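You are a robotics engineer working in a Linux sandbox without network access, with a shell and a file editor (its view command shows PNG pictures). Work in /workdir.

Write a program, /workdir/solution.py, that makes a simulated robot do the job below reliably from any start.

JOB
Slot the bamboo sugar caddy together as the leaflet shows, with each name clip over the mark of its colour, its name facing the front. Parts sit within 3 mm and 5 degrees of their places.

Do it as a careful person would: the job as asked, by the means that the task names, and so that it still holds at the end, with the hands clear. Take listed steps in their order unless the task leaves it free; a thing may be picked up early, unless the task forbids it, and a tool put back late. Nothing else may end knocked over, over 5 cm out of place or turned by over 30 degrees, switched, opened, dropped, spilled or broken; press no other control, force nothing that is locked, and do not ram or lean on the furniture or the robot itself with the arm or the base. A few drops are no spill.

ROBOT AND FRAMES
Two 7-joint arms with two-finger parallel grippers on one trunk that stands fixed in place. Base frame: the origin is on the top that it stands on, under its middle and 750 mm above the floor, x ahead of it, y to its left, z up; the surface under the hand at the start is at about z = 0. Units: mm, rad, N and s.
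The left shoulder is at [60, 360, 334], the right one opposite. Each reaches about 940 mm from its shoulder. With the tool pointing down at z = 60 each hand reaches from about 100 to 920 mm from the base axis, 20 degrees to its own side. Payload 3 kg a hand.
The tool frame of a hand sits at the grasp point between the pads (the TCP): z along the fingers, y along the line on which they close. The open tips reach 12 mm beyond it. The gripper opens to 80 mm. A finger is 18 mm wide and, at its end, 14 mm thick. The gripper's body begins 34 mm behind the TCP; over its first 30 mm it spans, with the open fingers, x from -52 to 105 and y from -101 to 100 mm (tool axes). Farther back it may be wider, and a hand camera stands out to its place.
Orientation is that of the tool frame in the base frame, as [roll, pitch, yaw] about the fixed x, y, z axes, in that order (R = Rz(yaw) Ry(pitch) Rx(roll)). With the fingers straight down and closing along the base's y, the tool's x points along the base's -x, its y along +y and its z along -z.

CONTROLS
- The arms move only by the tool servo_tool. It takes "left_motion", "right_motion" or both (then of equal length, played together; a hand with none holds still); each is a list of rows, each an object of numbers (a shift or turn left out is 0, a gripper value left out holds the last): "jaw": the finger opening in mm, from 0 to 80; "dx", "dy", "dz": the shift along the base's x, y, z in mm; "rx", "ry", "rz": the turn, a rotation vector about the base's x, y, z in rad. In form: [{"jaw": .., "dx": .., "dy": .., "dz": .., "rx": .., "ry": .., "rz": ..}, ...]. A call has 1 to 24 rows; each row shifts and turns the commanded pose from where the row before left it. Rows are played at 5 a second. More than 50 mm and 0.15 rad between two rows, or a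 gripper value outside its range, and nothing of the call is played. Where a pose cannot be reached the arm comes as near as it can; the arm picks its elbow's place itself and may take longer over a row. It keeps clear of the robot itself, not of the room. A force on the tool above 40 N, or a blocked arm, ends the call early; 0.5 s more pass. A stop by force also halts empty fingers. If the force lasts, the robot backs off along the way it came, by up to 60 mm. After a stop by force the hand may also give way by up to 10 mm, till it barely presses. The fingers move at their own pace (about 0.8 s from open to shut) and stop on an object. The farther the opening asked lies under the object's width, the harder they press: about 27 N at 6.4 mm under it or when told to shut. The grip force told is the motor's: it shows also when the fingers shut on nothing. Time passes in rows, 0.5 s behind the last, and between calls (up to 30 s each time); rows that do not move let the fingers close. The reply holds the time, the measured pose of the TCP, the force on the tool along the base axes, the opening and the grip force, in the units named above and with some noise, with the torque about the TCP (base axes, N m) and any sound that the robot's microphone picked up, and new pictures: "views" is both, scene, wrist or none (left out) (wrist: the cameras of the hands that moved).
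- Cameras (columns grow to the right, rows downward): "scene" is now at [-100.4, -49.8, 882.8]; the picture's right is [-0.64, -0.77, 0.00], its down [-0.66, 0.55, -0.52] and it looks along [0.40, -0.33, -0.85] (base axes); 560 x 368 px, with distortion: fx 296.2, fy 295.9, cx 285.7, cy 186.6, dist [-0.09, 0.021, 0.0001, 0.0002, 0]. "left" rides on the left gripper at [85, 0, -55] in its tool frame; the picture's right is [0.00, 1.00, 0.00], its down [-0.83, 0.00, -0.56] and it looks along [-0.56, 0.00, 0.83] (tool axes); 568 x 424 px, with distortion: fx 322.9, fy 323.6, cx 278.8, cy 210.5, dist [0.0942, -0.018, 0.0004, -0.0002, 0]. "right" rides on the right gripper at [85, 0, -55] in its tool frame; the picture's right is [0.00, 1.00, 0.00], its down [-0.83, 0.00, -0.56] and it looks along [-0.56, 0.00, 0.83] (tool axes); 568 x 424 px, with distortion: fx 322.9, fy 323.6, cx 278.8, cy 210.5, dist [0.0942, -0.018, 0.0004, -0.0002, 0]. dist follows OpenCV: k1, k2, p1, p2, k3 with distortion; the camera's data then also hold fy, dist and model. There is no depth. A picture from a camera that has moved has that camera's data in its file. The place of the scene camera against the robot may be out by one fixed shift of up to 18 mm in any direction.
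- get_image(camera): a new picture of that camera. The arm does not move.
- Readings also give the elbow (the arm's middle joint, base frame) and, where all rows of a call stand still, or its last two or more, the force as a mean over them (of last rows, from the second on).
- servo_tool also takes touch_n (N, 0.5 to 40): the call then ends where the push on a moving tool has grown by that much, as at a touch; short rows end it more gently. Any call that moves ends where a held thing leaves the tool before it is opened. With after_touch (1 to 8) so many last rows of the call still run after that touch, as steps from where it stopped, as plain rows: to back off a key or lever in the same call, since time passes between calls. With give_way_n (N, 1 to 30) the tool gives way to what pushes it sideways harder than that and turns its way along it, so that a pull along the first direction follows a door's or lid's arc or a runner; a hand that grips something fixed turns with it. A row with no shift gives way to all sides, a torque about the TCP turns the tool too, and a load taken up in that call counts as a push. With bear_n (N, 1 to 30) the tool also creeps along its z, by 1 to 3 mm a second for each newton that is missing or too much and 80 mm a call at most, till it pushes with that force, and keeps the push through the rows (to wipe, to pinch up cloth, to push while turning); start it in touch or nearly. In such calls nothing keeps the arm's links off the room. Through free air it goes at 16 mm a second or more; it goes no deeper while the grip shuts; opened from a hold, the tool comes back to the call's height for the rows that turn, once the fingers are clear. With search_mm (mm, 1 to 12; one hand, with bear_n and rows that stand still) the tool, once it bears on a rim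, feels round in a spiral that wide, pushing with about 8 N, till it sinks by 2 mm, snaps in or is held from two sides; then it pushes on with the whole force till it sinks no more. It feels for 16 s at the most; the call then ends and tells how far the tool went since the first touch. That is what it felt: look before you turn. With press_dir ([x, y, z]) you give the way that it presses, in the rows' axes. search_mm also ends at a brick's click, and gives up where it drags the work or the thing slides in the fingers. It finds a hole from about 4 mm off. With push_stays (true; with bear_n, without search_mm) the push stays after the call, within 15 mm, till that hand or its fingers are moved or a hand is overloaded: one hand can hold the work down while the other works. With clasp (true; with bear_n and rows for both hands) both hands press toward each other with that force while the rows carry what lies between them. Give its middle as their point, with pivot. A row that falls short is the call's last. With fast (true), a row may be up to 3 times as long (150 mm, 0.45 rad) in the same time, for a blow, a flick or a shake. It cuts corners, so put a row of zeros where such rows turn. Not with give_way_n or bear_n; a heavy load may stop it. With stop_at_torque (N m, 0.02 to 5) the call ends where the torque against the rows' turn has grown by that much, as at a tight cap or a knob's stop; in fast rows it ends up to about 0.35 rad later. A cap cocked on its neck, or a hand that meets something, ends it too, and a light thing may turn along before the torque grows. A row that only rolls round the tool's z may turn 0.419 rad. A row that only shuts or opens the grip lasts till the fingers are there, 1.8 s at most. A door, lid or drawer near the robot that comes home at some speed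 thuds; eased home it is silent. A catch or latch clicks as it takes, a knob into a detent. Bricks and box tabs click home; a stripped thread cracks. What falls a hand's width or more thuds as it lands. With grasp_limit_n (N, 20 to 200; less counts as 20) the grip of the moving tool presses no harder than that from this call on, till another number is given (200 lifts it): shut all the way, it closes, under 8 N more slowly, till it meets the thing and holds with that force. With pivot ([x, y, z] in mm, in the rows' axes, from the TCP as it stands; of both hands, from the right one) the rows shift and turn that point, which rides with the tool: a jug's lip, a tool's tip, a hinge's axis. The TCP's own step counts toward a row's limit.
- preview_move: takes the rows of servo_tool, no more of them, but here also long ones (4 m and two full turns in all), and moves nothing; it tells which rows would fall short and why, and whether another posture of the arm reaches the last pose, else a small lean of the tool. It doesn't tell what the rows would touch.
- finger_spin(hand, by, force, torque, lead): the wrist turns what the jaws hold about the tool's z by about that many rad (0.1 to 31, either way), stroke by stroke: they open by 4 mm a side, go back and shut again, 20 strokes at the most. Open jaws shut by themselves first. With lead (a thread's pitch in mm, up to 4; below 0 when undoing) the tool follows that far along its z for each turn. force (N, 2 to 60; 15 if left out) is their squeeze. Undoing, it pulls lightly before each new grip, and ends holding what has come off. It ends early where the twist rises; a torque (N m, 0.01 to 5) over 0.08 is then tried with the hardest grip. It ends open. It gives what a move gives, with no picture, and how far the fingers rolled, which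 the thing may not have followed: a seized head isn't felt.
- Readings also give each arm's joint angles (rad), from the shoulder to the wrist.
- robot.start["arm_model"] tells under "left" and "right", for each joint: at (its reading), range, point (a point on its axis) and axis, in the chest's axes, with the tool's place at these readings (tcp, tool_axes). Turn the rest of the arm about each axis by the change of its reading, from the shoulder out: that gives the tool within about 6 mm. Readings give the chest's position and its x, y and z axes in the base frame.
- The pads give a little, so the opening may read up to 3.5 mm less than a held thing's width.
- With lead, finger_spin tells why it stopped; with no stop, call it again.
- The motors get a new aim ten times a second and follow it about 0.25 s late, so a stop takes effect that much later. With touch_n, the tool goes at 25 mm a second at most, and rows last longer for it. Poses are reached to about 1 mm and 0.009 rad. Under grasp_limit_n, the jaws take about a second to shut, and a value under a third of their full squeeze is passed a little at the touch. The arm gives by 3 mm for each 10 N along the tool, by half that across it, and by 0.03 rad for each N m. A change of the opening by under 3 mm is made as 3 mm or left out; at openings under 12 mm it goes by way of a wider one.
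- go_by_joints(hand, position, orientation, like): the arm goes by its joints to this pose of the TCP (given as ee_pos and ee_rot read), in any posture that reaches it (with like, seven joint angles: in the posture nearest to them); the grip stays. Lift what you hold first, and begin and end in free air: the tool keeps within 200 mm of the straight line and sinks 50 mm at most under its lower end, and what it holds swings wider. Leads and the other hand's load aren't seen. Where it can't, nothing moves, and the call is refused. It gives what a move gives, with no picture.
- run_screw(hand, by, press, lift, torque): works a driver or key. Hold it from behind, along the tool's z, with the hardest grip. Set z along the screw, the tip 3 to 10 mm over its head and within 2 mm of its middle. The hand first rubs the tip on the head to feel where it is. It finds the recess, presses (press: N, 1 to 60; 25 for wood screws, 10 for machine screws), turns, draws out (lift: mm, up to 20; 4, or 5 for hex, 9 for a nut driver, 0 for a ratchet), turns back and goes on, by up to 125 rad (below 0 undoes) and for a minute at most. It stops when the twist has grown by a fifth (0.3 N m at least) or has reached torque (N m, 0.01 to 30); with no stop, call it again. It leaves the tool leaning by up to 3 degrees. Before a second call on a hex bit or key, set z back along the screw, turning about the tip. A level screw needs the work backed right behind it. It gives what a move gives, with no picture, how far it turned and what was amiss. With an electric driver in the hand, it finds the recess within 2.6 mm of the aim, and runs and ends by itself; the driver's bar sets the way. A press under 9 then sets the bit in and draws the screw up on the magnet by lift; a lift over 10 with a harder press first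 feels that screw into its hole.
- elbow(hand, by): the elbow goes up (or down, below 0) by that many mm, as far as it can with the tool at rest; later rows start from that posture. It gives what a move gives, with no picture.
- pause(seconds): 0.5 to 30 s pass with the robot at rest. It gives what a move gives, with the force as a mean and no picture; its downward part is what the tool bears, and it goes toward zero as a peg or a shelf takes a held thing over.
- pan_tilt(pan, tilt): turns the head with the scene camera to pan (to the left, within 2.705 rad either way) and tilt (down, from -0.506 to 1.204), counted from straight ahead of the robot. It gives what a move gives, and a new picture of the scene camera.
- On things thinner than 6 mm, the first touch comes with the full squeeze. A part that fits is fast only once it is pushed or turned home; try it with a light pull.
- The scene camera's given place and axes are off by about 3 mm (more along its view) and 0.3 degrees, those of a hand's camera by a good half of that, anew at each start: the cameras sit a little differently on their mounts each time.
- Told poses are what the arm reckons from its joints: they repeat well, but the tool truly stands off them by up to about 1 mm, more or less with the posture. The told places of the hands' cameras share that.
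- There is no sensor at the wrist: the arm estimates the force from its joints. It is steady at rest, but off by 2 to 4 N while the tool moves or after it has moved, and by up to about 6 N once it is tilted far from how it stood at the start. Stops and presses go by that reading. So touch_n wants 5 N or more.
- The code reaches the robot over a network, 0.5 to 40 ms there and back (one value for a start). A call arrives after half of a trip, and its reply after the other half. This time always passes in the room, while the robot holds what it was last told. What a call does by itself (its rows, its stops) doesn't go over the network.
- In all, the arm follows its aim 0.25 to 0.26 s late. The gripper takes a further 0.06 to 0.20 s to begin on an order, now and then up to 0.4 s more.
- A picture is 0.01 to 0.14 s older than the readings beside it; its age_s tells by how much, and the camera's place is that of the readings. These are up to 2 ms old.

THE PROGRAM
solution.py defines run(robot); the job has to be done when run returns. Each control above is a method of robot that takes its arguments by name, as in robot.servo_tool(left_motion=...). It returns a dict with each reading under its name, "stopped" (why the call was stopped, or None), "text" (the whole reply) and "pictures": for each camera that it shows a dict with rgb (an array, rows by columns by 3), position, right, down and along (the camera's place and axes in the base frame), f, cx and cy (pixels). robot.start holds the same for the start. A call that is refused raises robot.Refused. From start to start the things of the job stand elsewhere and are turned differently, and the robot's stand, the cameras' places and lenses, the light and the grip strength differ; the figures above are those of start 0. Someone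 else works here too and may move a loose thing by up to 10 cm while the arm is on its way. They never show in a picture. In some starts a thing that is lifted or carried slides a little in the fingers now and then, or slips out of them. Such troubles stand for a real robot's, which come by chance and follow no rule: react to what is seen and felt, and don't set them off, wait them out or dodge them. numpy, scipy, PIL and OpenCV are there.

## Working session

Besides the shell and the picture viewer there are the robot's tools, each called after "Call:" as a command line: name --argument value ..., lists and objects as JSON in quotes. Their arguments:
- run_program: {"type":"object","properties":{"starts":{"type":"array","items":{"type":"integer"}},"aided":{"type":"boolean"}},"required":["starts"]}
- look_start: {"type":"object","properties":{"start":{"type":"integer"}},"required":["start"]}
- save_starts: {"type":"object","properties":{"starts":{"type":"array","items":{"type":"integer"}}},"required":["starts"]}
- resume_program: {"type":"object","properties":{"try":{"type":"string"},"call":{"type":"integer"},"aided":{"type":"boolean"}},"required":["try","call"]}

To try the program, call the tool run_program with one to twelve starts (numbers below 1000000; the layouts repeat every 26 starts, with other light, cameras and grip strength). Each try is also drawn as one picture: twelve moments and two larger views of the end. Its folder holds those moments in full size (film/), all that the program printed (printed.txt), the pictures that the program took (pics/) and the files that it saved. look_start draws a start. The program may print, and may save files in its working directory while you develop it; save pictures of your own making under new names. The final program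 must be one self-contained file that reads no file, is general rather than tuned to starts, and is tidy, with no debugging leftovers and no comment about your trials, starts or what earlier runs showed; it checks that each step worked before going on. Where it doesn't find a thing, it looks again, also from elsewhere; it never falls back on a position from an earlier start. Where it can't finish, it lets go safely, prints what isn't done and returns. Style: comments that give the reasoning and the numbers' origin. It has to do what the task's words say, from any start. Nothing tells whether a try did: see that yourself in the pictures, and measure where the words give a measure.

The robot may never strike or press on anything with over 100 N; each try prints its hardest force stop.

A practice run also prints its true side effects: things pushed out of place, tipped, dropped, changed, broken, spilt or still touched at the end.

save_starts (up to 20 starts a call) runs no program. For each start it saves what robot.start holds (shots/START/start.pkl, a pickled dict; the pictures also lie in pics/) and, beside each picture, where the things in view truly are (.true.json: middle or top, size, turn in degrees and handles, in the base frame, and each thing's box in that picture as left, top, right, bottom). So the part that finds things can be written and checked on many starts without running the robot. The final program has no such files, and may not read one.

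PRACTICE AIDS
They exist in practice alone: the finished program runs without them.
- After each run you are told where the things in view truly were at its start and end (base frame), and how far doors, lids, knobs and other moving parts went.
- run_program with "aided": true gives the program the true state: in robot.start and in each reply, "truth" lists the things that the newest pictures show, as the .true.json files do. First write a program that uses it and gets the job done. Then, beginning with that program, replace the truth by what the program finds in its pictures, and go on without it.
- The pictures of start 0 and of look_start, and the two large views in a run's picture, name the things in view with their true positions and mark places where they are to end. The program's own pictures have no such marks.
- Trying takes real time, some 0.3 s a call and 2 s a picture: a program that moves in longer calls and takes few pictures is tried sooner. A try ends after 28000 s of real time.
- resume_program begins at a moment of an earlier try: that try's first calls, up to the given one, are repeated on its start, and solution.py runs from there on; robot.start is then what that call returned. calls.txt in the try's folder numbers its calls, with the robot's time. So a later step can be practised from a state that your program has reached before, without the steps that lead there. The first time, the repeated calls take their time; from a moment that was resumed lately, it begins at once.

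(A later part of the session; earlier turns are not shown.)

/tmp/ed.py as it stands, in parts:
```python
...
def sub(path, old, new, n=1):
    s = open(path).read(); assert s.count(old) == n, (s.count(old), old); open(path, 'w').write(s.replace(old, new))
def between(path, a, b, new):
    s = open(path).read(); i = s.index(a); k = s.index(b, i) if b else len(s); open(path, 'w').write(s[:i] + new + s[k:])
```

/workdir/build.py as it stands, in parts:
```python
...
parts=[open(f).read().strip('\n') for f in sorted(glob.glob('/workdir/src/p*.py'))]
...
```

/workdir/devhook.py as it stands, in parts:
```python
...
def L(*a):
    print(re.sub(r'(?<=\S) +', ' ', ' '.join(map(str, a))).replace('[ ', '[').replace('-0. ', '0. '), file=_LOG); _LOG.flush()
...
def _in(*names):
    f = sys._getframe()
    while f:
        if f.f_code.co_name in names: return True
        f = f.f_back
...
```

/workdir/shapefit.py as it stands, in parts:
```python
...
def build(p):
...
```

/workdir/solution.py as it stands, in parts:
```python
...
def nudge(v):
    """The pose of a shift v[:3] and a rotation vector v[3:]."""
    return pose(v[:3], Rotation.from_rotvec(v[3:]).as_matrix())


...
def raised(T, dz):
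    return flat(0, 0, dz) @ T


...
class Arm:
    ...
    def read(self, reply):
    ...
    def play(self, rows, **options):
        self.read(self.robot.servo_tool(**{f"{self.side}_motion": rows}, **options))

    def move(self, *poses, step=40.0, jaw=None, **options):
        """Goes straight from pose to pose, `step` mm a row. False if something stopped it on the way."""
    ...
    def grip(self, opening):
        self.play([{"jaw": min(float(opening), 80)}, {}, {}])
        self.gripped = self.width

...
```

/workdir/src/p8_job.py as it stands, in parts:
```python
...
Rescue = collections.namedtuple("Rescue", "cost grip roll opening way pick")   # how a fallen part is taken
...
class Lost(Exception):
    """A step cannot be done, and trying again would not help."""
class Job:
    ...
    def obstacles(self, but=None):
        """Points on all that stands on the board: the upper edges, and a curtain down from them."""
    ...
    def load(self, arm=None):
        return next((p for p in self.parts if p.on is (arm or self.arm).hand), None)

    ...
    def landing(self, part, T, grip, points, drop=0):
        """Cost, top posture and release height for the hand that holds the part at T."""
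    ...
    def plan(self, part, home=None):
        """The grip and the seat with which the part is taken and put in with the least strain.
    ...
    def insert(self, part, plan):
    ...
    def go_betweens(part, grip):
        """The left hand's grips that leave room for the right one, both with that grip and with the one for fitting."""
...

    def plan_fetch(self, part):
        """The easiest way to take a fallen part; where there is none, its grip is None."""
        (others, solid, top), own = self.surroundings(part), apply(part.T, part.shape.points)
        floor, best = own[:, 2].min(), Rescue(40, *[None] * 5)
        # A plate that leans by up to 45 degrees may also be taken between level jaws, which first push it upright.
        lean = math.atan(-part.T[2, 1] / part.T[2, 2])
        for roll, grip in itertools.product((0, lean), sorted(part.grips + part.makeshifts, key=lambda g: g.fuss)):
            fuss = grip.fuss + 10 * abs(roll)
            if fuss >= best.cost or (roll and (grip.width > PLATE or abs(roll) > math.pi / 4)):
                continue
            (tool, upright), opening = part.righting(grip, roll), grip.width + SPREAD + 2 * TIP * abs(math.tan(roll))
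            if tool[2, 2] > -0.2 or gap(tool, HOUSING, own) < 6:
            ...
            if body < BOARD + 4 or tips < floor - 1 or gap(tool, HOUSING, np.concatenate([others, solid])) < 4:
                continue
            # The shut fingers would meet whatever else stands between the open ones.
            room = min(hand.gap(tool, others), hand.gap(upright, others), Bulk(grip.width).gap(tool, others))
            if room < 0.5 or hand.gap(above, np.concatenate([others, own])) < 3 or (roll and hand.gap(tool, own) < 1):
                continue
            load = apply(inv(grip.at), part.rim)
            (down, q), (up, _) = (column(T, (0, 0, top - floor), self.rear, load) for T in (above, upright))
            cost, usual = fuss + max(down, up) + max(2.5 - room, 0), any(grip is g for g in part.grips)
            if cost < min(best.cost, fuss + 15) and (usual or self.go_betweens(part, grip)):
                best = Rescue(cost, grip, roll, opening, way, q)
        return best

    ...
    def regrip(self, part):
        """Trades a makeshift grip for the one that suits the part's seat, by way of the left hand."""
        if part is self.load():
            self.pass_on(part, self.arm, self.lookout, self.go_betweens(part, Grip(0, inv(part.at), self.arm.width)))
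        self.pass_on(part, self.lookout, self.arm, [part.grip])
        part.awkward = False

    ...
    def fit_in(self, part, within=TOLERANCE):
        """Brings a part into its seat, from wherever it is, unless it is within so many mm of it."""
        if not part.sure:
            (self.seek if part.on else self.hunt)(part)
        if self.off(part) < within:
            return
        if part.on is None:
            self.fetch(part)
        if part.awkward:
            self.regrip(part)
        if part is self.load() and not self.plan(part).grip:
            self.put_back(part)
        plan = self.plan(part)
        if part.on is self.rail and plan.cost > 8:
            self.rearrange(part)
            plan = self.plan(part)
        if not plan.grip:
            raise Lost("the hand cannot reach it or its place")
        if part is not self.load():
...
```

```bash
cd /workdir && cat src/p6_reach.py src/p7_arm.py; ls -d runs/036* | head -20; cat runs/036*171*/printed.txt 2>/dev/null
```

```text
# ---------------------------------------------------------------- the arms' reach
# Links and ranges are those of robot.start["arm_model"], with every joint turned back to zero.
# They are the right arm's; with the same readings the left arm stands as its mirror image.

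SHOULDER = np.array([60.0, -360, 334])
UPPER, FORE, PALM = np.array([[82.5, 0, 316], [-82.5, 0, 384], [-88, 0, 207]])
RANGES = np.array([(-2.862, 2.862), (-1.728, 1.728), (-2.862, 2.862), (0.105, 3.037),
                   (-2.862, 2.862), (-0.576, 3.124), (-3.648, 2.077)])
DOWN = np.diag([-1.0, 1, -1])       # fingers down, the camera on the side of -x
MIRROR = np.diag([1.0, -1, 1, 1])
KNUCKLES = np.array([(0, -65, -70), (0, 65, -70), (70, 0, -65.0)])   # balls of 45 mm radius here fill the hand


def chain(q):
    """For postures q: the tool's poses, and a point on and the direction of each joint's axis."""
    shape = q.shape[:-1]
    R, at = np.broadcast_to(np.eye(3), shape + (3, 3)), np.broadcast_to(SHOULDER, shape + (3,))
    points, axes = [], []
    for i, link in enumerate((None, None, UPPER, FORE, None, PALM, None)):
        axis = 1 if i % 2 else 2
        points.append(at)
        axes.append(R[..., axis])
        R = R @ rot(axis, q[..., i])
        at = at if link is None else at + R @ link
    T = np.zeros(shape + (4, 4))
    T[..., :3, :3], T[..., :3, 3], T[..., 3, 3] = R, at, 1
    return T, np.stack(points, -2), np.stack(axes, -2)


def postures(T):
    """The postures that reach the pose T. With the last joint given, the others follow in closed form."""
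    q7 = np.linspace(*RANGES[6], 191)
    R6 = T[:3, :3] @ rot(2, -q7)
    wrist = T[:3, 3] - R6 @ PALM - SHOULDER
    a, b = norm(UPPER), norm(FORE)
    with np.errstate(invalid="ignore"):
        q4 = np.arccos(((wrist ** 2).sum(1) - a * a - b * b) / (2 * a * b))
        q4 += math.atan2(UPPER[0], UPPER[2]) - math.atan2(FORE[0], FORE[2])
        in4, in6 = rot(1, -q4) @ UPPER + FORE, np.einsum("nji,nj->ni", R6, wrist)
        roll = np.arcsin(-in6[:, 1] / in4[:, 0])
    found = []
    for q5 in (roll, np.sign(roll) * math.pi - roll):
        q6 = np.arctan2(in4[:, 0] * np.cos(q5), in4[:, 2]) - np.arctan2(in6[:, 0], in6[:, 2])
        q6 = (q6 + 2) % math.tau - 2
        R3 = R6 @ rot(1, -q6) @ rot(2, -q5) @ rot(1, -q4)
        for s in (1, -1):
            q1, q3 = np.arctan2(s * R3[:, 1, 2], s * R3[:, 0, 2]), np.arctan2(s * R3[:, 2, 1], -s * R3[:, 2, 0])
            found.append(np.stack([q1, s * np.arccos(np.clip(R3[:, 2, 2], -1, 1)), q3, q4, q5, q6, q7], 1))
    Q = np.concatenate(found)
    return Q[np.all((Q > RANGES[:, 0]) & (Q < RANGES[:, 1]), 1)]


def rear_room(points, axes, rear):
    """How far the elbow's housing, a drum 220 long and 140 across, keeps ahead of x = rear."""
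    along = np.abs(axes[..., 3, 0])
    return points[..., 3, 0] - 110 * along - 70 * np.sqrt(np.maximum(1 - along ** 2, 0)) - rear


def own_room(tool, axes, riders):
    """How far points that ride with the tool keep off the arm's own shoulder.

    That is a drum 260 long and 114 across, its rims rounded by 20, on a column 120 across.
    """
    p = riders @ tool[..., :3, :3].swapaxes(-1, -2) + tool[..., None, :3, 3] - SHOULDER
    along = np.abs(p @ axes[..., 1, :, None])[..., 0]
    across = np.sqrt(np.maximum((p ** 2).sum(-1) - along ** 2, 0))
    drum = np.hypot(np.maximum(along - 110, 0), np.maximum(across - 37, 0)) - 20
    foot = np.hypot(norm(p[..., :2], axis=-1), np.maximum(p[..., 2], 0)) - 60
    return np.minimum(drum, foot).min(-1)


def strain(Q, rear, load=np.zeros((1, 3))):
    """Under 1 for an easy posture, about 10 for one past bearing.

    Easy: no joint near its end, the elbow up, ahead of `rear` and off the neck, the hand and its
    load (points in the tool's axes) off the arm's own shoulder, and the arm hardly twisted.
    """
    spare = np.minimum(Q - RANGES[:, 0], RANGES[:, 1] - Q)
    tool, points, axes = chain(Q)
    elbow = points[..., 3, :]
    # The arm itself keeps its hand off the shoulder, but it does not know of the load.
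    lacks = [*np.moveaxis((0.2 - spare) / 0.055, -1, 0), (15 - rear_room(points, axes, rear)) / 8,
             (65 - own_room(tool, axes, KNUCKLES)) / 8, (25 - own_room(tool, axes, load)) / 5,
             (540 - elbow[..., 2]) / 60, (230 - norm(elbow[..., :2], axis=-1)) / 30]
    return (np.maximum(lacks, 0) ** 2).sum(0) + 0.6 * (Q[..., 2] ** 2 + Q[..., 4] ** 2)


def skeleton(q):
    """Points along the middle of the arm and hand; no part of them is over 70 mm from one."""
    tool, points, _ = chain(q)
    bones = np.concatenate([points[[0, 3, 5]], apply(tool, np.array([(0, 0, -207), (0, 0, 0.0)]))])
    return np.concatenate([*np.linspace(bones[:-1], bones[1:], 8), apply(tool, KNUCKLES)])


def column(T, shift, rear, load):
    """The easiest way to move straight between T and T shifted: its strain, and the posture at the shifted end.

    The servo spreads a move over the joints with the least turning, so that is what is followed here.
    """
    Q, ends = postures(T), postures(pose(shift) @ T)
    if not len(Q) or not len(ends):
        return math.inf, None
    Q = Q[np.argsort(strain(Q, rear, load))[:24]]
    worst, steps = strain(Q, rear, load), int(norm(shift) / 20) + 1
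    for _ in range(steps):
        tool, points, axes = chain(Q)
        J = np.concatenate([np.cross(axes, tool[:, None, :3, 3] - points), axes], 2).swapaxes(1, 2)
        Q = Q + np.linalg.pinv(J)[..., :3] @ shift / steps
        worst = np.maximum(worst, strain(Q, rear, load))
    best = worst.argmin()
    return worst[best], ends[norm(ends - Q[best], axis=1).argmin()]


# ---------------------------------------------------------------- room for the hand
# Boxes round the hand, in the tool's axes, as the other hand's camera shows it: low and high corner.

TIP = 12.0   # the fingertips reach this far beyond the TCP
HOUSING = np.array([[(-20, -102, -44), (20, 102, -34)], [(-32, -104, -105), (32, 104, -44)],   # body
                    [(-52, -18, -85), (-28, 18, -45)],                                         # connector
                    [(75, -14, -82), (110, 14, -48)], [(20, -8, -95), (80, 8, -58)],           # camera, strut
                    [(-55, -55, -270), (55, 55, -105)]], float)                                # wrist
FINGER = Shape(Slab([(5, -7), (10, -22), (10, -36), (28, -36), (28, -24), (16, -5), (16, 13.5), (0, 13.5), (0, -7)],
                    23, flat(0, 0, 0, 90)))
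HAND = Shape(*[Slab(box(lo[0], hi[0], lo[2], hi[2]), hi[1] - lo[1]) for lo, hi in HOUSING])


def finger_boxes(opening):
    y = opening / 2
    right = np.array([[(-9.5, y, -6), (9.5, y + 14, TIP)], [(-11, y, -34), (11, y + 26, -6)]])
    return np.concatenate([right, right * (1, -1, 1)])


def gap(T, boxes, points):
    """The least distance between the points and the boxes of a body at T."""
    local = apply(inv(T), points)[:, None]
    lo, hi = boxes.min(1), boxes.max(1)
    return math.sqrt((np.maximum(np.maximum(lo - local, local - hi), 0) ** 2).sum(2).min())


def filled(boxes):
    """Points that fill the boxes, 12 mm apart at most."""
    return np.concatenate([grid(np.eye(4), *[np.linspace(a, b, int(abs(b - a) / 12) + 2) for a, b in box.T])
                           for box in boxes])


class Bulk:
    """The hand with its fingers at that opening and with the part that it holds, if any."""

    def __init__(self, opening, part=None):
        self.lumps = [(np.eye(4), np.concatenate([HOUSING, finger_boxes(opening)]))]
        self.load = np.zeros((1, 3))
        if part:
            self.lumps.append((part.at, part.bounds[None]))
            self.load = apply(part.at, part.rim)
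        self.points = np.concatenate([apply(at, filled(boxes)) for at, boxes in self.lumps])

    def gap(self, T, points):
        return min(gap(T @ at, boxes, points) for at, boxes in self.lumps)


def route(start, end, bulk, obstacles, rear):
    """Postures by which the hand gets from one posture to another."""
    def room(q):
        tool, points, axes = chain(q)
        low = apply(tool, bulk.points)
        # The arm's own foot stands under the shoulder, and the leaflet in line with it.
        return (bulk.gap(tool, obstacles) - 28, rear_room(points, axes, rear), own_room(tool, axes, bulk.load) - 35,
                low[:, 0].min() - 150, norm(low[:, :2] - SHOULDER[:2], axis=1).min() - 170)

    # On the way there may be 8 mm less room than is wanted, or than there is at either end.
    allowed = np.minimum(np.minimum(room(start), room(end)), 0) - 8
    out = np.array([0, 0.3, 0, -0.45, 0, 0.15, 0])   # stretches the arm out, and up a little, at the same tilt
    ways = [[]]
    for k in (1, 2):
        ways += [[(start + end) / 2 + k * out], [start + k * out, end + k * out]]
    lacks = []
    for way in ways:
        stops = np.array([start, *way, end])
        path = np.concatenate([np.linspace(a, b, 16) for a, b in zip(stops, stops[1:])])
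        lacks.append(np.maximum(allowed - np.min([room(q) for q in path], 0), 0).sum())
        if lacks[-1] == 0:
            break
    return [*ways[np.argmin(lacks)], end]


# ---------------------------------------------------------------- driving the arms

class Trouble(Exception):
    """A step did not work out."""


class Arm:
    """One arm. Rows shift the commanded pose, so that (`aim`) is kept beside the measured one."""

    def __init__(self, robot, side):
        self.robot, self.side = robot, side
        self.mirror = MIRROR if side == "left" else np.eye(4)
        self.hand, self.camera = Thing("hand"), Thing("camera")
        self.read(robot.start)
        self.aim, self.gripped = self.hand.at, self.width   # `gripped`: the opening that the last grip ended with

    def read(self, reply):
        turn = Rotation.from_euler("xyz", reply[f"{self.side}_ee_rot"]).as_matrix()
        self.hand.at = pose(reply[f"{self.side}_ee_pos"], turn)
        self.q = np.array(reply[f"{self.side}_joint angles"], float)
        self.width = reply[f"{self.side}_gripper_width"]
        self.stopped = reply.get("stopped")
        if self.stopped:
            self.aim = self.hand.at

    def play(self, rows, **options):
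        self.read(self.robot.servo_tool(**{f"{self.side}_motion": rows}, **options))

    def move(self, *poses, step=40.0, jaw=None, **options):
        """Goes straight from pose to pose, `step` mm a row. False if something stopped it on the way."""
        rows = []
        for T in poses:
            shift = T[:3, 3] - self.aim[:3, 3]
            turn = Rotation.from_matrix(T[:3, :3] @ self.aim[:3, :3].T).as_rotvec()
            # A turn counts by the way of a point 130 mm out, such as a wall's end.
            count = int(max(norm(shift) / step, norm(turn) / min(step / 130, 0.12))) + 1
            row = dict(zip(("dx", "dy", "dz", "rx", "ry", "rz"), (np.r_[shift, turn] / count).tolist()))
            rows += [row if jaw is None else {**row, "jaw": min(float(jaw), 80)}] * count
            self.aim = T
        # Two still rows let the arm catch up with its aim, so the readings suit a picture.
        rows += [{}] * 2
        for i in range(0, len(rows), 24):
            self.play(rows[i:i + 24], **options)
            if self.stopped:
                return False
        return True

    def swing(self, q, splits=2):
        """Goes by the joints to the posture q. A swing that is refused is tried in halves."""
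        T = self.mirror @ chain(q)[0] @ self.mirror
        try:
            reply = self.robot.go_by_joints(
                hand=self.side, position=T[:3, 3].tolist(), like=q.tolist(),
                orientation=Rotation.from_matrix(T[:3, :3]).as_euler("xyz").tolist())
        except self.robot.Refused as refusal:
            if not splits:
                raise Trouble(f"the arm finds no way: {refusal}") from None
            self.swing((self.q + q) / 2, splits - 1)
            return self.swing(q, splits - 1)
        self.aim = T
        self.read(reply)
        if self.stopped:
            raise Trouble(f"the arm was stopped on its way: {self.stopped}")

    def grip(self, opening):
        self.play([{"jaw": min(float(opening), 80)}, {}, {}])
        self.gripped = self.width

    def rest(self):
        self.read(self.robot.pause(seconds=0.5))

    def fingers(self):
        """The fingers as (shape, pose); the pads give by 0.7 mm each."""
        return [(FINGER, self.hand.T @ flat(0, 0, 0, deg) @ flat(0, self.width / 2 - 0.7)) for deg in (0, 180)]

    def view(self, other=None):
        """A picture of the hand's camera, in which the other arm's hand may stand."""
        blinds = self.fingers() + ([(HAND, other.hand.T), *other.fingers()] if other else [])
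        return View(self.robot.get_image(camera=self.side)["pictures"][self.side], self.camera, blinds)
runs/036_start156
runs/036_start159
runs/036_start161
runs/036_start169
runs/036_start171
runs/036_start173
runs/036_start174
runs/036_start176
runs/036_start177
runs/036_start178
runs/036_start179
runs/036_start180
Trouble with the high cross wall: it has slipped from the fingers
Trouble with the high cross wall: there is no way back to its holder
Trouble with the high cross wall: there is no way back to its holder
Trouble with the high cross wall: there is no way back to its holder
Trouble with the high cross wall: there is no way back to its holder
Trouble with the high cross wall: there is no way back to its holder
Trouble with the high cross wall: there is no way back to its holder
The job is broken off: there is no way back to its holder
Trouble with the high cross wall: there is no way back to its holder
Trouble with the high cross wall: there is no way back to its holder
Trouble with the high cross wall: there is no way back to its holder
Not in place: high cross wall, middle cross wall, low cross wall, header sign, name clip, name clip, name clip, name clip.
```

```bash
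cd /workdir && cat devhook.py | head -120; cat lg.sh ev.sh mk.sh; cat t_fetch2.py | head -60
```

```text
# ---- development logging
import time, pickle, functools, sys, re, traceback
np.set_printoptions(precision=1, suppress=True, linewidth=200)
_J = [None]; _N = [0]; _LOG = open('log.txt', 'w')
def L(*a):
    print(re.sub(r'(?<=\S) +', ' ', ' '.join(map(str, a))).replace('[ ', '[').replace('-0. ', '0. '), file=_LOG); _LOG.flush()
def d6(A, B):
    v = apart(A, B); return np.r_[v[:3], np.degrees(v[3:])]
def _in(*names):
    f = sys._getframe()
    while f:
        if f.f_code.co_name in names: return True
        f = f.f_back
def _wrap(cls, name, after, before=None):
    f = getattr(cls, name)
    @functools.wraps(f)
    def g(self, *a, **k):
        t0 = time.process_time(); b = before(self, *a, **k) if before else None
        r = f(self, *a, **k); after(self, r, b, time.process_time() - t0, *a, **k); return r
    setattr(cls, name, g)
class _R:
    def __init__(s, r): s._r = r; s.n = 0; s.t = 0; s.truth = []; s.F = s.M = None
    def __getattr__(s, n):
        f = getattr(s._r, n)
        if n in ('start', 'Refused'): return f
        def g(**k):
            s.n += 1
            try: r = f(**k)
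            except s._r.Refused as e:
                L('   REFUSED', n, e); raise
            s.t = r.get('t', s.t)
            if 'right_contact_force' in r: s.F = np.array(r['right_contact_force']); s.M = r['right_moment']; s.FL = r['left_contact_force']
            if r.get('truth'): s.truth = r['truth']
            snd = [l for l in r.get('text', '').split('\n') if 'sound' in l.lower() or 'heard' in l.lower()]
            if snd: L('   SOUND', snd, 'call', s.n)
            if r.get('stopped'): L('   STOP', 'touch' if 'as much as' in r['stopped'] else r['stopped'][:110], 'call', s.n)
            return r
        return g
def _overlay(v, name):
    sc = _J[0].scene; s = 1.5
    im = cv2.resize(np.clip(v.rgb * 220 / np.percentile(v.rgb, 98), 0, 255).astype(np.uint8), None, fx=s, fy=s, interpolation=cv2.INTER_CUBIC)
    if sc.things:
        for _, E, o in sc.sightings([v], sc.things):
            miss, w = v.misses(E, 3)
            for u, m, ww in zip(v.project(E[:, 0]), miss, w):
                cv2.circle(im, tuple(np.round(((u + .5) * s - .5) * 8).astype(int)), 6, (0, 255, 0) if ww * np.exp(-.5 * m ** 2) > .4 else (255, 0, 0), -1, cv2.LINE_AA, 3)
    cv2.imwrite(f'{name}.jpg', im[..., ::-1])
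def _truth(t):
    c = apply(t.T, (t.shape.points.min(0) + t.shape.points.max(0)) / 2)
    m = [x for x in _J[0].robot.truth if x['name'].split()[-1] in t.name.split() and (t.name.split()[-1] not in ('wall', 'holder') or x['name'] == t.name)]
    if not m: return ''
    x = min(m, key=lambda x: norm(x['centre'] - c))
    return f"T {(x['centre'] - c) @ t.T[:3, :3]} tilt {x['tilt']}/{math.degrees(math.asin(t.T[2, 0])):.1f}"
def _key(t):
    j = _J[0]; al = [j.base, j.wall_holder, j.fin_holder, j.rail, j.arm.hand] + j.parts + [j.lookout.hand]
    return None if t is None else next(i for i, o in enumerate(al) if o is t)
def _view(self, v, b, dt, *a):
    _N[0] += 1; v.n = _N[0]; j = _J[0]
    v.state = dict(rgb=v.rgb.astype(np.uint8), told=v.told, f=v.f, centre=v.centre, dist=v.dist, side=self.side, call=j.robot.n, rear=j.rear,
                   arms=[(x.hand.T, x.width, x.camera.at, x.aim, x.q) for x in (j.arm, j.lookout)], seats=[p.seats for p in j.parts], 
                   things=[(_key(t), _key(t.on), t.at) for t in j.scene.things], truth=j.robot.truth)
    pickle.dump(v.state, open(f'v{v.n:03d}.pkl', 'wb'))
    L(f' view {v.n} {self.side} call {j.robot.n} t {j.robot.t}')
_wrap(Arm, 'view', _view)
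def _move(s, r, b, dt, *Ts, **k):
    T = Ts[-1]
    if s.side == 'right' or _in('pass_on'): L('  move', s.side[0], T[:3, 3], k.get('touch_n', ''), 'err', s.hand.T[:3, 3] - T[:3, 3], np.degrees(apart(T, s.hand.T)[3:]), 'F', *((s.robot.F, s.robot.M) if s.side == 'right' else (s.robot.FL,)), 'w', s.width)
_wrap(Arm, 'move', _move)
_wrap(Arm, 'swing', lambda s, r, b, dt, q, *a: L('  swing', s.side, s.hand.T[:3, 3], np.round(q, 2).tolist(), 'dq', round(np.abs(q - s.q).max(), 2), 'w', s.width))
_wrap(Arm, 'grip', lambda s, r, b, dt, w: L('  grip', s.side[0], w, s.width, 'F', s.robot.F))
def _fit(s, r, b, dt, views, free, *a, things=None):
    if _in('search', 'track', 'settle'): return
    for t, at in zip(free, b):
        if t.shape is None:
            h, c = s.support(views, things or s.things)
            L('   fit', t.name, apart(np.eye(4), t.at) * (1, 1, 1, 1e3, 1e3, 1e3), f'{h / max(c, 1):.2f} of {c}'); continue
        sup = ' '.join(f'{h / max(c, 1):.2f}of{c}' for h, c in (s.support([v], s.riders(t)) for v in (views if len(views) < 3 else views[:1])))
        L('   fit', t.name, d6(at, t.at), sup, *((f'agr {s.agreement(views, t):.2f}', t.T[:3, 3], round(heading(t.T), 1)) if t.on is None else ()), _truth(t))
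    for v in views: _overlay(v, f'o{v.n:03d}')
_wrap(Scene, 'fit', _fit, lambda s, views, free, *a, **k: [t.at for t in free])
def _snap(s, r, b, dt, views, t, *a):
    if not _in('search', 'track', 'settle') and norm(d6(b, t.at)) > 0.05: L('   snap', t.name, d6(b, t.at))
_wrap(Scene, 'snap', _snap, lambda s, views, t, *a, **k: t.at)
_wrap(Scene, 'search', lambda s, r, b, dt, views, t, *a: L('   search', t.name, t.T[:3, 3], round(heading(t.T), 1), round(s.share(views, t), 2), f'{dt:.1f}s'))
def _track(s, r, b, dt, views, t, *a, **k):
    L('   track', t.name, d6(b, t.at), f'{r:.2f}', [round(float(s.share([v], t)), 2) for v in views], _truth(t), f'off {min(norm(apply(t.at, t.rim) - apply(st, t.rim), axis=1).max() for st in t.seats):.1f}' if t.on is _J[0].base else '')
    for v in views: _overlay(v, f'o{v.n:03d}')
_wrap(Scene, 'track', _track, lambda s, views, t, *a, **k: t.at)
for _n in ('shunt', 'rearrange', 'let_go', 'seek', 'inspect', 'refind', 'put_back', 'hunt', 'fetch', 'make_room', 'regrip', 'pass_on'): _wrap(Job, _n, lambda *a, **k: None, (lambda n: lambda s, *a: L('== ' + n, *[x for x in a if isinstance(x, float)]))(_n))
_wrap(Job, 'plan', lambda s, p, b, dt, part, *a: L('== plan none', part.name) if p.grip is None else L('== plan', part.name, f'cost {p.cost:.1f} fuss {p.grip.fuss:.1f} short {p.short}', p.grip.at[:3, 3], 'lean', round(math.degrees(math.asin(p.grip.at[2, 0]))), f'w {p.grip.width} {dt:.1f}s'))
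def _hunt(s, r, b, dt, views, t, *a):
    L('   HUNT', t.name, f'{s.share(views, t):.2f}', apply(t.T, t.bounds.mean(0)), f'tilt {math.degrees(math.acos(np.clip(t.T[2, 2], -1, 1))):.0f}', _truth(t), f'{dt:.0f}s')
    for v in views: _overlay(v, f'o{v.n:03d}')
_wrap(Scene, 'hunt', _hunt)
_wrap(Job, 'plan_fetch', lambda s, r, b, dt, p: L('== plan_fetch', *((r.grip.width, round(r.cost), round(r.opening), r.grip.at[:3, 3], r.grip.at[:3, 2], 'roll', round(math.degrees(r.roll))) if r.grip else ['none']), f'{dt:.0f}s'))
_wrap(Job, 'plan_meeting', lambda s, r, b, dt, *a: L('== plan_meeting', r[1].at[:3, 3], r[1].at[:3, 2], f'{dt:.0f}s'))
_wrap(Job, 'read_marks', lambda s, r, b, dt: L('   clips', [(round(heading(c.at)), int(c.seats[0][1, 3])) for c in s.clips]))
_wrap(Job, 'patch', lambda s, r, b, dt, *a: L('   patch', np.median(r, 0), round(float(np.subtract(*np.percentile(r.min(1) / r.max(1), (92, 25)))), 2)))
_wrap(Job, 'enter', lambda s, r, b, dt, *a: L('  ENTER', r))
_wrap(Job, '__init__', lambda s, r, b, dt, robot: _J.__setitem__(0, s))
_wrap(Trouble, '__init__', lambda s, r, b, dt, *a: L('  TROUBLE', *a))
def _restore(j, s):
    al = [j.base, j.wall_holder, j.fin_holder, j.rail, j.arm.hand] + j.parts + [j.lookout.hand]; j.scene.things = []
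    for k, on, at in s['things']:
        t = al[k]; t.on = None if on is None else al[on]; t.at = at; j.scene.things.append(t)
    for x, (T, w, cam, aim, q) in zip((j.arm, j.lookout), s['arms']): x.hand.at, x.width, x.camera.at, x.aim, x.q = T, w, cam, aim, q
    for p, seats in zip(j.parts, s['seats']): p.seats = seats
    j.rear = s['rear']
_run = run
def run(robot):
    try: _run(_R(robot))
    finally:
        j = _J[0]; print('calls', j.robot.n, 't', j.robot.t, 'cpu', round(time.process_time()))
#!/bin/bash
sed -n "/$2/,/${3:-ZZZ}/p" runs/$1/log.txt | cut -c1-${4:-170}
#!/bin/bash
r=$1; shift
for s in "$@"; do echo "##### $s"; grep -E "DROP|HUNT|TROUBLE|== (plan_fetch [0-9]|make_room|regrip|pass_on|put_back|let_go)|STOP [^t]" runs/${r}_start$s/log.txt | sed -E 's/ +/ /g; s/cross wall/w/; s/TROUBLE/T/' | awk '{ if ($2=="plan_fetch") {pf=$0; next} ; if (pf!="") {print pf; pf=""}; print }' | cut -c1-110 | head -${N:-30}; done
#!/bin/bash
# mk.sh SEED "ODDS"
python3 build.py dev; echo "SEED=$1; ODDS=$2" >> solution.py; cat drops2.py >> solution.py
# plans the fetch for the last state of a run's hunt (re-hunts from the logged pose)
from replay import *
import re
for run, which in [a.split(':') for a in sys.argv[1:]]:
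    lines = open(f'runs/{run}/log.txt').read().split('\n')
    idx = [i for i, l in enumerate(lines) if 'HUNT' in l][int(which)]
    ns = [int(m[1]) for l in lines[:idx] if (m := re.match(r' view (\d+)', l))][-4:]
    j = newjob(); views = [restore(j, run, n) for n in ns]
    name = re.match(r' *HUNT (.*?) [01]\.\d\d', lines[idx])[1]
    part = next(p for p in j.parts if p.name == name)
    cache = f'/tmp/pose_{run}_{which}.pkl'
    part.grip = j.plan(part).grip
    part.hand_over(None)
    try: part.at = pickle.load(open(cache, 'rb'))
    except OSError:
        mid = np.array(re.search(r'\[(.*?)\]', lines[idx])[1].split(), float)[:2]
        j.scene.hunt(views, part, mid, 130); pickle.dump(part.at, open(cache, 'wb'))
    part.fallen = apply(part.T, part.bounds.mean(0))[:2]
    t = time.time(); r = j.plan_fetch(part)
    print(run, lines[idx][:60], '| now', apply(part.T, part.bounds.mean(0)).round(), 'base-rel', apply(inv(j.base.T) @ part.T, part.bounds.mean(0)).round())
    print('    ', *((r.grip.width, round(r.cost, 1), round(r.opening), r.grip.at[:3, 3], r.grip.at[:3, 2], round(r.roll, 2)) if r.grip else ['none']), f'{time.time() - t:.0f}s', flush=True)
```

```bash
cd /workdir && tail -42 runs/036_start171/calls.txt | cut -c1-220
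```

```text
122 198.8 s servo_tool
123 198.8 s get_image
124 200.8 s servo_tool
125 201.9 s servo_tool
126 206.2 s go_by_joints
127 207.2 s pause
128 207.2 s get_image
129 210.1 s go_by_joints
130 211.1 s pause
131 211.2 s get_image
132 215.5 s go_by_joints
133 216.6 s pause
134 216.6 s get_image
135 219.7 s go_by_joints
136 220.7 s pause
137 220.7 s get_image
138 223.0 s servo_tool
139 225.1 s go_by_joints
140 226.1 s pause
141 226.2 s get_image
142 230.2 s go_by_joints
143 231.2 s pause
144 231.3 s get_image
145 234.1 s go_by_joints
146 235.1 s pause
147 235.2 s get_image
148 237.7 s go_by_joints
149 238.8 s pause
150 238.8 s get_image
151 270.6 s go_by_joints
152 271.6 s pause
153 274.0 s servo_tool
154 274.0 s get_image
155 277.3 s servo_tool
156 278.6 s servo_tool
157 280.6 s servo_tool
158 282.6 s servo_tool
159 288.1 s servo_tool
160 291.3 s servo_tool
161 292.8 s servo_tool
162 295.4 s servo_tool
163 296.7 s servo_tool
```

```bash
cd /workdir && cat /tmp/ed.py; cat > /tmp/e1.py <<'EOF'
import sys; sys.path.insert(0, '/tmp')
from ed import sub
P = 'src/p8_job.py'
sub(P, '''    def plan_fetch(self, part):
''', '''    def detour(self, part, grip):
        """The cost of getting on from a grip of a fallen part: straight to the seat, else by holder or left hand."""
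        if all(grip is not g for g in part.grips):
            return 0 if self.go_betweens(part, grip) else math.inf   # a makeshift's fuss has that in it
        points = self.obstacles(but=part)
        straight = min(self.landing(part, self.base.T @ seat, grip, points, part.drop)[0] for seat in part.seats)
        back = self.landing(part, part.holder.T @ part.home, grip, points)[0]
        return min(straight, 10 + back, 15 if self.go_betweens(part, grip) else math.inf)

    def plan_fetch(self, part):
''')
sub(P, '''            cost, usual = fuss + max(down, up) + max(2.5 - room, 0), any(grip is g for g in part.grips)
            if cost < min(best.cost, fuss + 15) and (usual or self.go_betweens(part, grip)):
                best = Rescue(cost, grip, roll, opening, way, q)
''', '''            cost = fuss + max(down, up) + max(2.5 - room, 0)
            if cost < min(best.cost, fuss + 15) and (cost := cost + self.detour(part, grip)) < best.cost:
                best = Rescue(cost, grip, roll, opening, way, q)
''')
sub(P, '''        if part.awkward:
            self.regrip(part)
''', '''        if part is self.load() and not (self.plan(part).grip or self.plan(part, part.home).grip):
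            part.awkward = True
        if part.awkward:
            self.regrip(part)
''')
EOF
python3 /tmp/e1.py && python3 build.py dev && awk 'length>120' src/p8_job.py
```

```text
import re
def sub(path, old, new, n=1):
    s = open(path).read(); assert s.count(old) == n, (s.count(old), old); open(path, 'w').write(s.replace(old, new))
def between(path, a, b, new):
    s = open(path).read(); i = s.index(a); k = s.index(b, i) if b else len(s); open(path, 'w').write(s[:i] + new + s[k:])
```

Call:
run_program --starts '[171]'

```text
start 171: the program ran to its end; ended at 621 s after 380 calls; force stops 0; side effects: none; picture: runs/037_start171/film.png
truly, at the start (base frame, mm): caddy base middle [310.0, -412.0, 84.0], turned 90.0 degrees; stepped fin middle [322.0, -747.0, 71.0], turned -180.0 degrees; stepped fin middle [322.0, -682.0, 71.0], turned -180.0 degrees; stepped fin middle [321.0, -617.0, 71.0], turned -180.0 degrees; low cross wall middle [453.0, -121.0, 38.0], turned 90.0 degrees; middle cross wall middle [303.0, -122.0, 51.0], turned 90.0 degrees; high cross wall middle [223.0, -123.0, 63.0], turned 90.0 degrees; header sign middle [383.0, -122.0, 40.0], turned 90.0 degrees; name clip middle [475.0, -396.0, 39.0], turned 90.0 degrees; name clip middle [476.0, -536.0, 39.0], turned 90.0 degrees; name clip middle [475.0, -326.0, 39.0], turned 90.0 degrees; name clip middle [476.0, -466.0, 39.0], turned 90.0 degrees; clip rail middle [475.0, -431.0, 28.0], turned 90.0 degrees; long grey board middle [340.0, -412.0, 4.0], turned 90.0 degrees; fin holder middle [322.0, -682.0, 17.0], turned 90.0 degrees; wall holder middle [338.0, -122.0, 17.0], turned 90.0 degrees
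truly, at the end (base frame, mm): caddy base middle [310.0, -412.0, 84.0], turned 90.0 degrees; stepped fin middle [311.0, -470.0, 69.0], turned -179.0 degrees; stepped fin middle [311.0, -412.0, 69.0], turned -179.0 degrees; stepped fin middle [310.0, -354.0, 69.0], turned -180.0 degrees; low cross wall middle [392.0, -411.0, 49.0], turned -89.0 degrees; middle cross wall middle [310.0, -413.0, 62.0], turned -89.0 degrees; high cross wall middle [228.0, -413.0, 74.0], turned -90.0 degrees; header sign middle [228.0, -413.0, 152.0], turned -90.0 degrees; name clip middle [394.0, -499.0, 65.0], turned 91.0 degrees; name clip middle [393.0, -441.0, 65.0], turned 91.0 degrees; name clip middle [392.0, -383.0, 65.0], turned 91.0 degrees; name clip middle [392.0, -325.0, 65.0], turned 91.0 degrees; clip rail middle [473.0, -431.0, 28.0], turned 90.0 degrees; long grey board middle [340.0, -412.0, 4.0], turned 90.0 degrees; fin holder middle [322.0, -682.0, 17.0], turned 90.0 degrees; wall holder middle [338.0, -122.0, 17.0], turned 90.0 degrees
All parts were seen in their places.
calls 380 t 621.2 cpu 102
```

```bash
cd /workdir && N=28 ./ev.sh 037 171; grep -n "high cross" runs/037_start171/log.txt | head -20 | cut -c1-170; diff <(cut -d' ' -f1,2,4 runs/037_start171/calls.txt | head -130) <(cut -d' ' -f1,2,4 runs/036_start171/calls.txt | head -130) | head -20
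```

```text
##### 171
185:== plan high cross wall cost 22.2 fuss 15.5 short 28 [72. 0. 92.] lean 32 w 5.0 3.5s
193:   fit high cross wall [0. 0. 0. 0. 0. 0.] 0.86of79 
194:   track high cross wall [0. 0. 0. 0. 0. 0.] 0.85 [0.85] 
198:   fit high cross wall [0. 0.1 0. 0. 0. -0.1] 0.94of51 
208:   fit high cross wall [0. -0.9 0. 0. 0. 0.1] 0.93of50 
212:   track high cross wall [-0.2 -0.2 -0.2 -0.1 -0.3 0. ] 0.73 [0.91, 0.7] 
216:   fit high cross wall [0. -0.1 0. 0. 0. 0. ] 0.91of48 
219:   track high cross wall [0.1 -0.1 0.6 -0.1 0.2 0. ] 0.69 [0.88, 0.65] 
227:   track high cross wall [0. -0.6 0.1 0. 0.1 -0.2] 0.67 [0.67] 
236:   track high cross wall [-0.9 0. -0.4 -0.1 0.1 0. ] 0.65 [0.87, 0.54] off 1.0
1,130c1,130
< 1 7.7 servo_tool
< 2 9.7 go_by_joints
< 3 10.8 pause
< 4 10.8 get_image
< 5 12.5 go_by_joints
< 6 13.6 pause
< 7 13.6 get_image
< 8 15.2 go_by_joints
< 9 16.2 pause
< 10 16.3 get_image
< 11 18.6 go_by_joints
< 12 19.7 pause
< 13 19.7 get_image
< 14 51.2 go_by_joints
< 15 52.2 pause
< 16 52.3 get_image
< 17 54.5 go_by_joints
< 18 55.5 pause
< 19 55.6 get_image
```

```bash
cd /workdir && cat drops2.py; sed -n 108,126p runs/036_start171/calls.txt; sed -n 183,215p runs/037_start171/log.txt | cut -c1-170; cat replay.py
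```

```text
# ---- development only: lets some parts fall in mid-carry; the program has to recover by itself
_rng = [None]; _done = set(); _insert = Job.insert
def _faulty(j, part, plan):
    if _rng[0] is None: _rng[0] = np.random.default_rng(int(abs(j.robot.start['right_ee_pos'][0] * 1000 + j.robot.start['left_ee_pos'][1] * 77)) + SEED)
    rng = _rng[0]
    if part not in _done and rng.random() < ODDS[j.parts.index(part)]:
        u = rng.random(); arm = j.arm; _done.add(part)
        if u < 0.4:
            j.travel(plan.place); j.post_lookout(j.base.T @ plan.seat); j.gauge(part)
            f = rng.uniform(0, 0.5); low = j.base.T @ plan.seat @ pose((0, 0, part.entry + 10), rot(1, 0.035 * (part in j.walls))) @ inv(part.at)
            T = arm.aim @ nudge(f * apart(arm.aim, low)); arm.move(T, step=25)
            L('DROP', part.name, f'over seat {f:.2f}', 'call', j.robot.n)
            arm.move(arm.aim @ nudge(np.r_[rng.normal(0, 3, 2), 0, rng.normal(0, 0.03, 3)]), step=25)
            arm.play([{'jaw': arm.width + 4}, {}, {}]); arm.play([{'jaw': 0}, {}, {}]); j.feel()
        f = rng.uniform(0.05, 0.2) if u < 0.8 else rng.uniform(0.2, 1)
        a, b = arm.q, plan.place
        j.make_way()
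        if f > 0.12: arm.swing(a + (b - a) * (f - 0.1))
        T = chain(a + (b - a) * min(f + 0.1, 1))[0]
        T[2, 3] = max(T[2, 3], arm.aim[2, 3] - 5)
        L('DROP', part.name, f'f {f:.2f}', 'call', j.robot.n)
        arm.move(T, step=25, jaw=arm.width + 6); arm.play([{'jaw': 0}, {}, {}]); j.feel()
    _done.add(part)
    return _insert(j, part, plan)
Job.insert = _faulty
_marks = Job.read_marks
def _stop(j): raise Lost('test over')
if not any(ODDS[7:]): Job.read_marks = _stop
108 171.9 s get_image
109 173.4 s servo_tool
110 175.2 s servo_tool
111 176.8 s servo_tool
112 176.8 s get_image
113 177.1 s get_image
114 179.2 s servo_tool
115 187.4 s servo_tool
116 191.0 s go_by_joints
117 192.0 s pause
118 192.1 s get_image
119 194.0 s servo_tool
120 194.1 s get_image
121 197.2 s servo_tool
122 198.8 s servo_tool
123 198.8 s get_image
124 200.8 s servo_tool
125 201.9 s servo_tool
126 206.2 s go_by_joints
   track fin 3 [-0.3 0.2 -0.1 0. 0. -0.1] 0.68 [0.76, 0.63] off 0.5
  move r [309.6 -470. 199. ] err [-0.4 0. -0.1] [-0.2 -0.1 0.1] F [-0.5 -1.2 -1.1] [0.15, -0.27, -0.02] w 14.7
== plan high cross wall cost 22.2 fuss 15.5 short 28 [72. 0. 92.] lean 32 w 5.0 3.5s
  swing right [222.5 -50.6 276.1] [1.2, -0.21, 0.0, 2.42, -0.2, 1.46, -0.3] dq 0.04 w 14.7
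 view 37 right call 118 t 196.7
   snap wall holder [0. 1. 0. 0. 0. -0.]
   fit wall holder [0.2 -0.7 -0.6 0. 0. 0. ] 0.82of776 agr 0.64 [338.2 -121.8 7.4] 0.4 
  move r [222.7 -50.5 149.4] err [0.2 -0.1 0.4] [-0.1 0. 0.2] F [-2.3 -1.2 0.7] [0.0, -0.45, 0.08] w 14.7
 view 38 right call 120 t 198.7
   fit wall holder [-0.2 -0.2 0. 0. 0. 0. ] 0.86of303 agr 0.76 [338. -122. 7.4] 0.4 
   fit high cross wall [0. 0. 0. 0. 0. 0.] 0.86of79 
   track high cross wall [0. 0. 0. 0. 0. 0.] 0.85 [0.85] 
  move r [222.5 -50.7 104.4] 7 err [0.5 0.7 -0.1] [-0.1 0. 0.2] F [-1.4 -1.3 2.2] [0.08, -0.24, 0.22] w 14.7
  grip r 0 4.8 F [-1.5 -0.3 2.1]
 view 39 right call 123 t 203.6
   fit high cross wall [0. 0.1 0. 0. 0. -0.1] 0.94of51 
  move r [222.5 -50.7 132.4] err [0.5 0.1 -0.1] [0. -0.1 0. ] F [-1.7 0.7 -2.9] [-0.23, -0.26, 0.11] w 4.8
  move r [222.5 -50.7 275.9] err [0.4 0. 0.1] [0. -0.1 0. ] F [-2.1 -0.6 -2.8] [-0.02, -0.34, 0.14] w 4.8
  swing right [267. 57.1 312.2] [1.16, 0.09, 0.04, 1.97, -0.19, 1.6, -0.31] dq 0.02 w 4.8
  swing right [339.1 -498.4 388. ] [-1.91, -0.86, 0.87, 2.35, 0.74, 2.1, -0.09] dq 0.01 w 4.8
  swing right [228.2 -484.6 275.9] [-1.91, -1.16, 0.87, 2.8, 0.74, 1.95, -0.09] dq 0.03 w 4.8
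  swing left [589.8 -257.1 329.2] [0.52, 0.72, 0.33, 1.25, 0.7, 0.88, -3.05] dq 0.03 w 80.0
 view 40 right call 132 t 221.2
   snap caddy base [0. 0. 0. 0. 0. -0.3]
   fit caddy base [0. 0. -0.2 0. 0. 0.1] 0.66of926 agr 0.64 [309.7 -411.8 7.9] 0.4 
   fit high cross wall [0. -0.9 0. 0. 0. 0.1] 0.93of50 
 view 41 left call 133 t 221.2
   snap camera [0. 0. 0. -0.2 0. 0. ]
   fit camera [0.5 0.3 0.9 -6. -3.3 5. ] 0.56 of 1432
   track high cross wall [-0.2 -0.2 -0.2 -0.1 -0.3 0. ] 0.73 [0.91, 0.7] 
  move r [228.5 -487.6 257.9] err [-0.1 0.5 -0.5] [0. -0.1 0.2] F [0.9 -0.6 0.9] [0.13, -0.14, 0.27] w 4.8
 view 42 right call 135 t 223.6
   fit caddy base [0. -0.1 0. 0. 0. 0. ] 0.68of910 agr 0.65 [309.7 -412. 7.9] 0.4 
import sys,time,json,glob,pickle,os
exec(''.join(open(f).read() for f in sorted(glob.glob('/workdir/src/p*.py'))))
_h=open('/workdir/devhook.py').read(); exec(_h[_h.index('def _restore'):_h.index('_run = run')])
np.set_printoptions(precision=2,suppress=True,linewidth=170)
class R: start=pickle.load(open('/workdir/shots/0/start.pkl','rb'))
def newjob(): return Job(R())
def state(run,n): return pickle.load(open(f'/workdir/runs/{run}/v{n:03d}.pkl','rb'))
def getview(j,run,n):
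    s=state(run,n); T=s['told']
    pic=dict(right=T[:3,0],down=T[:3,1],along=T[:3,2],position=T[:3,3],f=s['f'][0],fy=s['f'][1],cx=s['centre'][0],cy=s['centre'][1],dist=s['dist'],rgb=s['rgb'])
    fing=[[(FINGER,a[0]@flat(0,0,0,d)@flat(0,a[1]/2-0.7)) for d in(0,180)] for a in s['arms']]
    v=View(pic,j.arm.camera,fing[0]) if s['side']=='right' else View(pic,j.lookout.camera,fing[0]+fing[1]+[(HAND,s['arms'][0][0])])
    v.n=n; v.state=s
    return v
def restore(j,run,n):
    _restore(j,state(run,n)); return getview(j,run,n)
def d6(A,B):
    v=apart(A,B); return np.r_[v[:3],np.degrees(v[3:])]
def draw(j,v,s=1.5):
    im=cv2.resize(np.clip(v.rgb*220/np.percentile(v.rgb,98),0,255).astype(np.uint8),None,fx=s,fy=s,interpolation=cv2.INTER_CUBIC)
    for _,E,o in j.scene.sightings([v],j.scene.things):
        miss,w=v.misses(E,3)
        for u,m,ww in zip(v.project(E[:,0]),miss,w): cv2.circle(im,tuple(np.round(((u+.5)*s-.5)*8).astype(int)),6,(0,255,0) if ww*np.exp(-.5*m**2)>.4 else (255,0,0),-1,cv2.LINE_AA,3)
    return im
def show(ims,cols=2):
    while len(ims)%cols: ims.append(ims[0]*0)
    cv2.imwrite('/workdir/pics/m.png',np.vstack([np.hstack(ims[i:i+cols]) for i in range(0,len(ims),cols)])[...,::-1])
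```

```bash
cd /workdir && cat > /tmp/e2.py <<'EOF'
import sys; sys.path.insert(0, '/tmp')
from ed import sub, between
P = 'src/p8_job.py'
between(P, '    def detour(self', '    def plan_fetch', '''    def onward(self, part, grip):
        """The cost of going on from that grip of a fallen part: to its seat, to its holder, or to the left hand.

        Setting it down or passing it on is one more chance to drop it, and so counts like a very fussy grip.
        """
        costs, points = [20 if self.go_betweens(part, grip) else math.inf], self.obstacles(but=part)
        if any(grip is g for g in part.grips):
            costs += [self.landing(part, self.base.T @ seat, grip, points, part.drop)[0] for seat in part.seats]
            costs += [15 + self.landing(part, part.holder.T @ part.home, grip, points)[0]]
        return min(costs)

''')
sub(P, 'self.detour(part, grip)', 'self.onward(part, grip)')
sub(P, 'Rescue(40, *[None] * 5)', 'Rescue(60, *[None] * 5)')
EOF
python3 /tmp/e2.py
cat > drops3.py <<'EOF'
# ---- development only: lets some parts fall over their holders; the program has to recover by itself
_rng = [None]; _done = set(); _rise = Job.rise
def _faulty(j):
    if _rng[0] is None: _rng[0] = np.random.default_rng(int(abs(j.robot.start['right_ee_pos'][0] * 1000 + j.robot.start['left_ee_pos'][1] * 77)) + SEED)
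    rng, part, arm = _rng[0], j.load(), j.arm
    if part and part not in _done and _in('pick'):
        _done.add(part)
        if rng.random() < ODDS[j.parts.index(part)]:
            h = rng.uniform(10, 90)
            arm.move(raised(arm.aim, h), step=30)
            tilt = rng.normal(0, 0.12)
            P = part.T @ nudge(np.r_[rng.normal(0, 4), rng.normal(0, 0.4), 0, 0, tilt, 0])
            arm.move(P @ inv(part.at), step=25)
            L('DROP', part.name, f'over holder h {h:.0f} tilt {tilt:.2f}', 'call', j.robot.n)
            arm.play([{'jaw': arm.width + 4}, {}, {}]); arm.move(raised(arm.aim, 30)); arm.play([{'jaw': 0}, {}, {}])
    return _rise(j)
Job.rise = _faulty
def _stop(j): raise Lost('test over')
if not any(ODDS[7:]): Job.read_marks = _stop
EOF
cat > mk3.sh <<'EOF'
#!/bin/bash
python3 build.py dev; echo "SEED=$1; ODDS=$2" >> solution.py; cat drops3.py >> solution.py
EOF
chmod +x mk3.sh; ./mk3.sh 1 "[.15,.15,.15,1,.6,.6,.6,0,0,0,0]"; awk 'length>120' src/p8_job.py; python3 -c "import ast;ast.parse(open('solution.py').read())"
```

```text
(no output)
```

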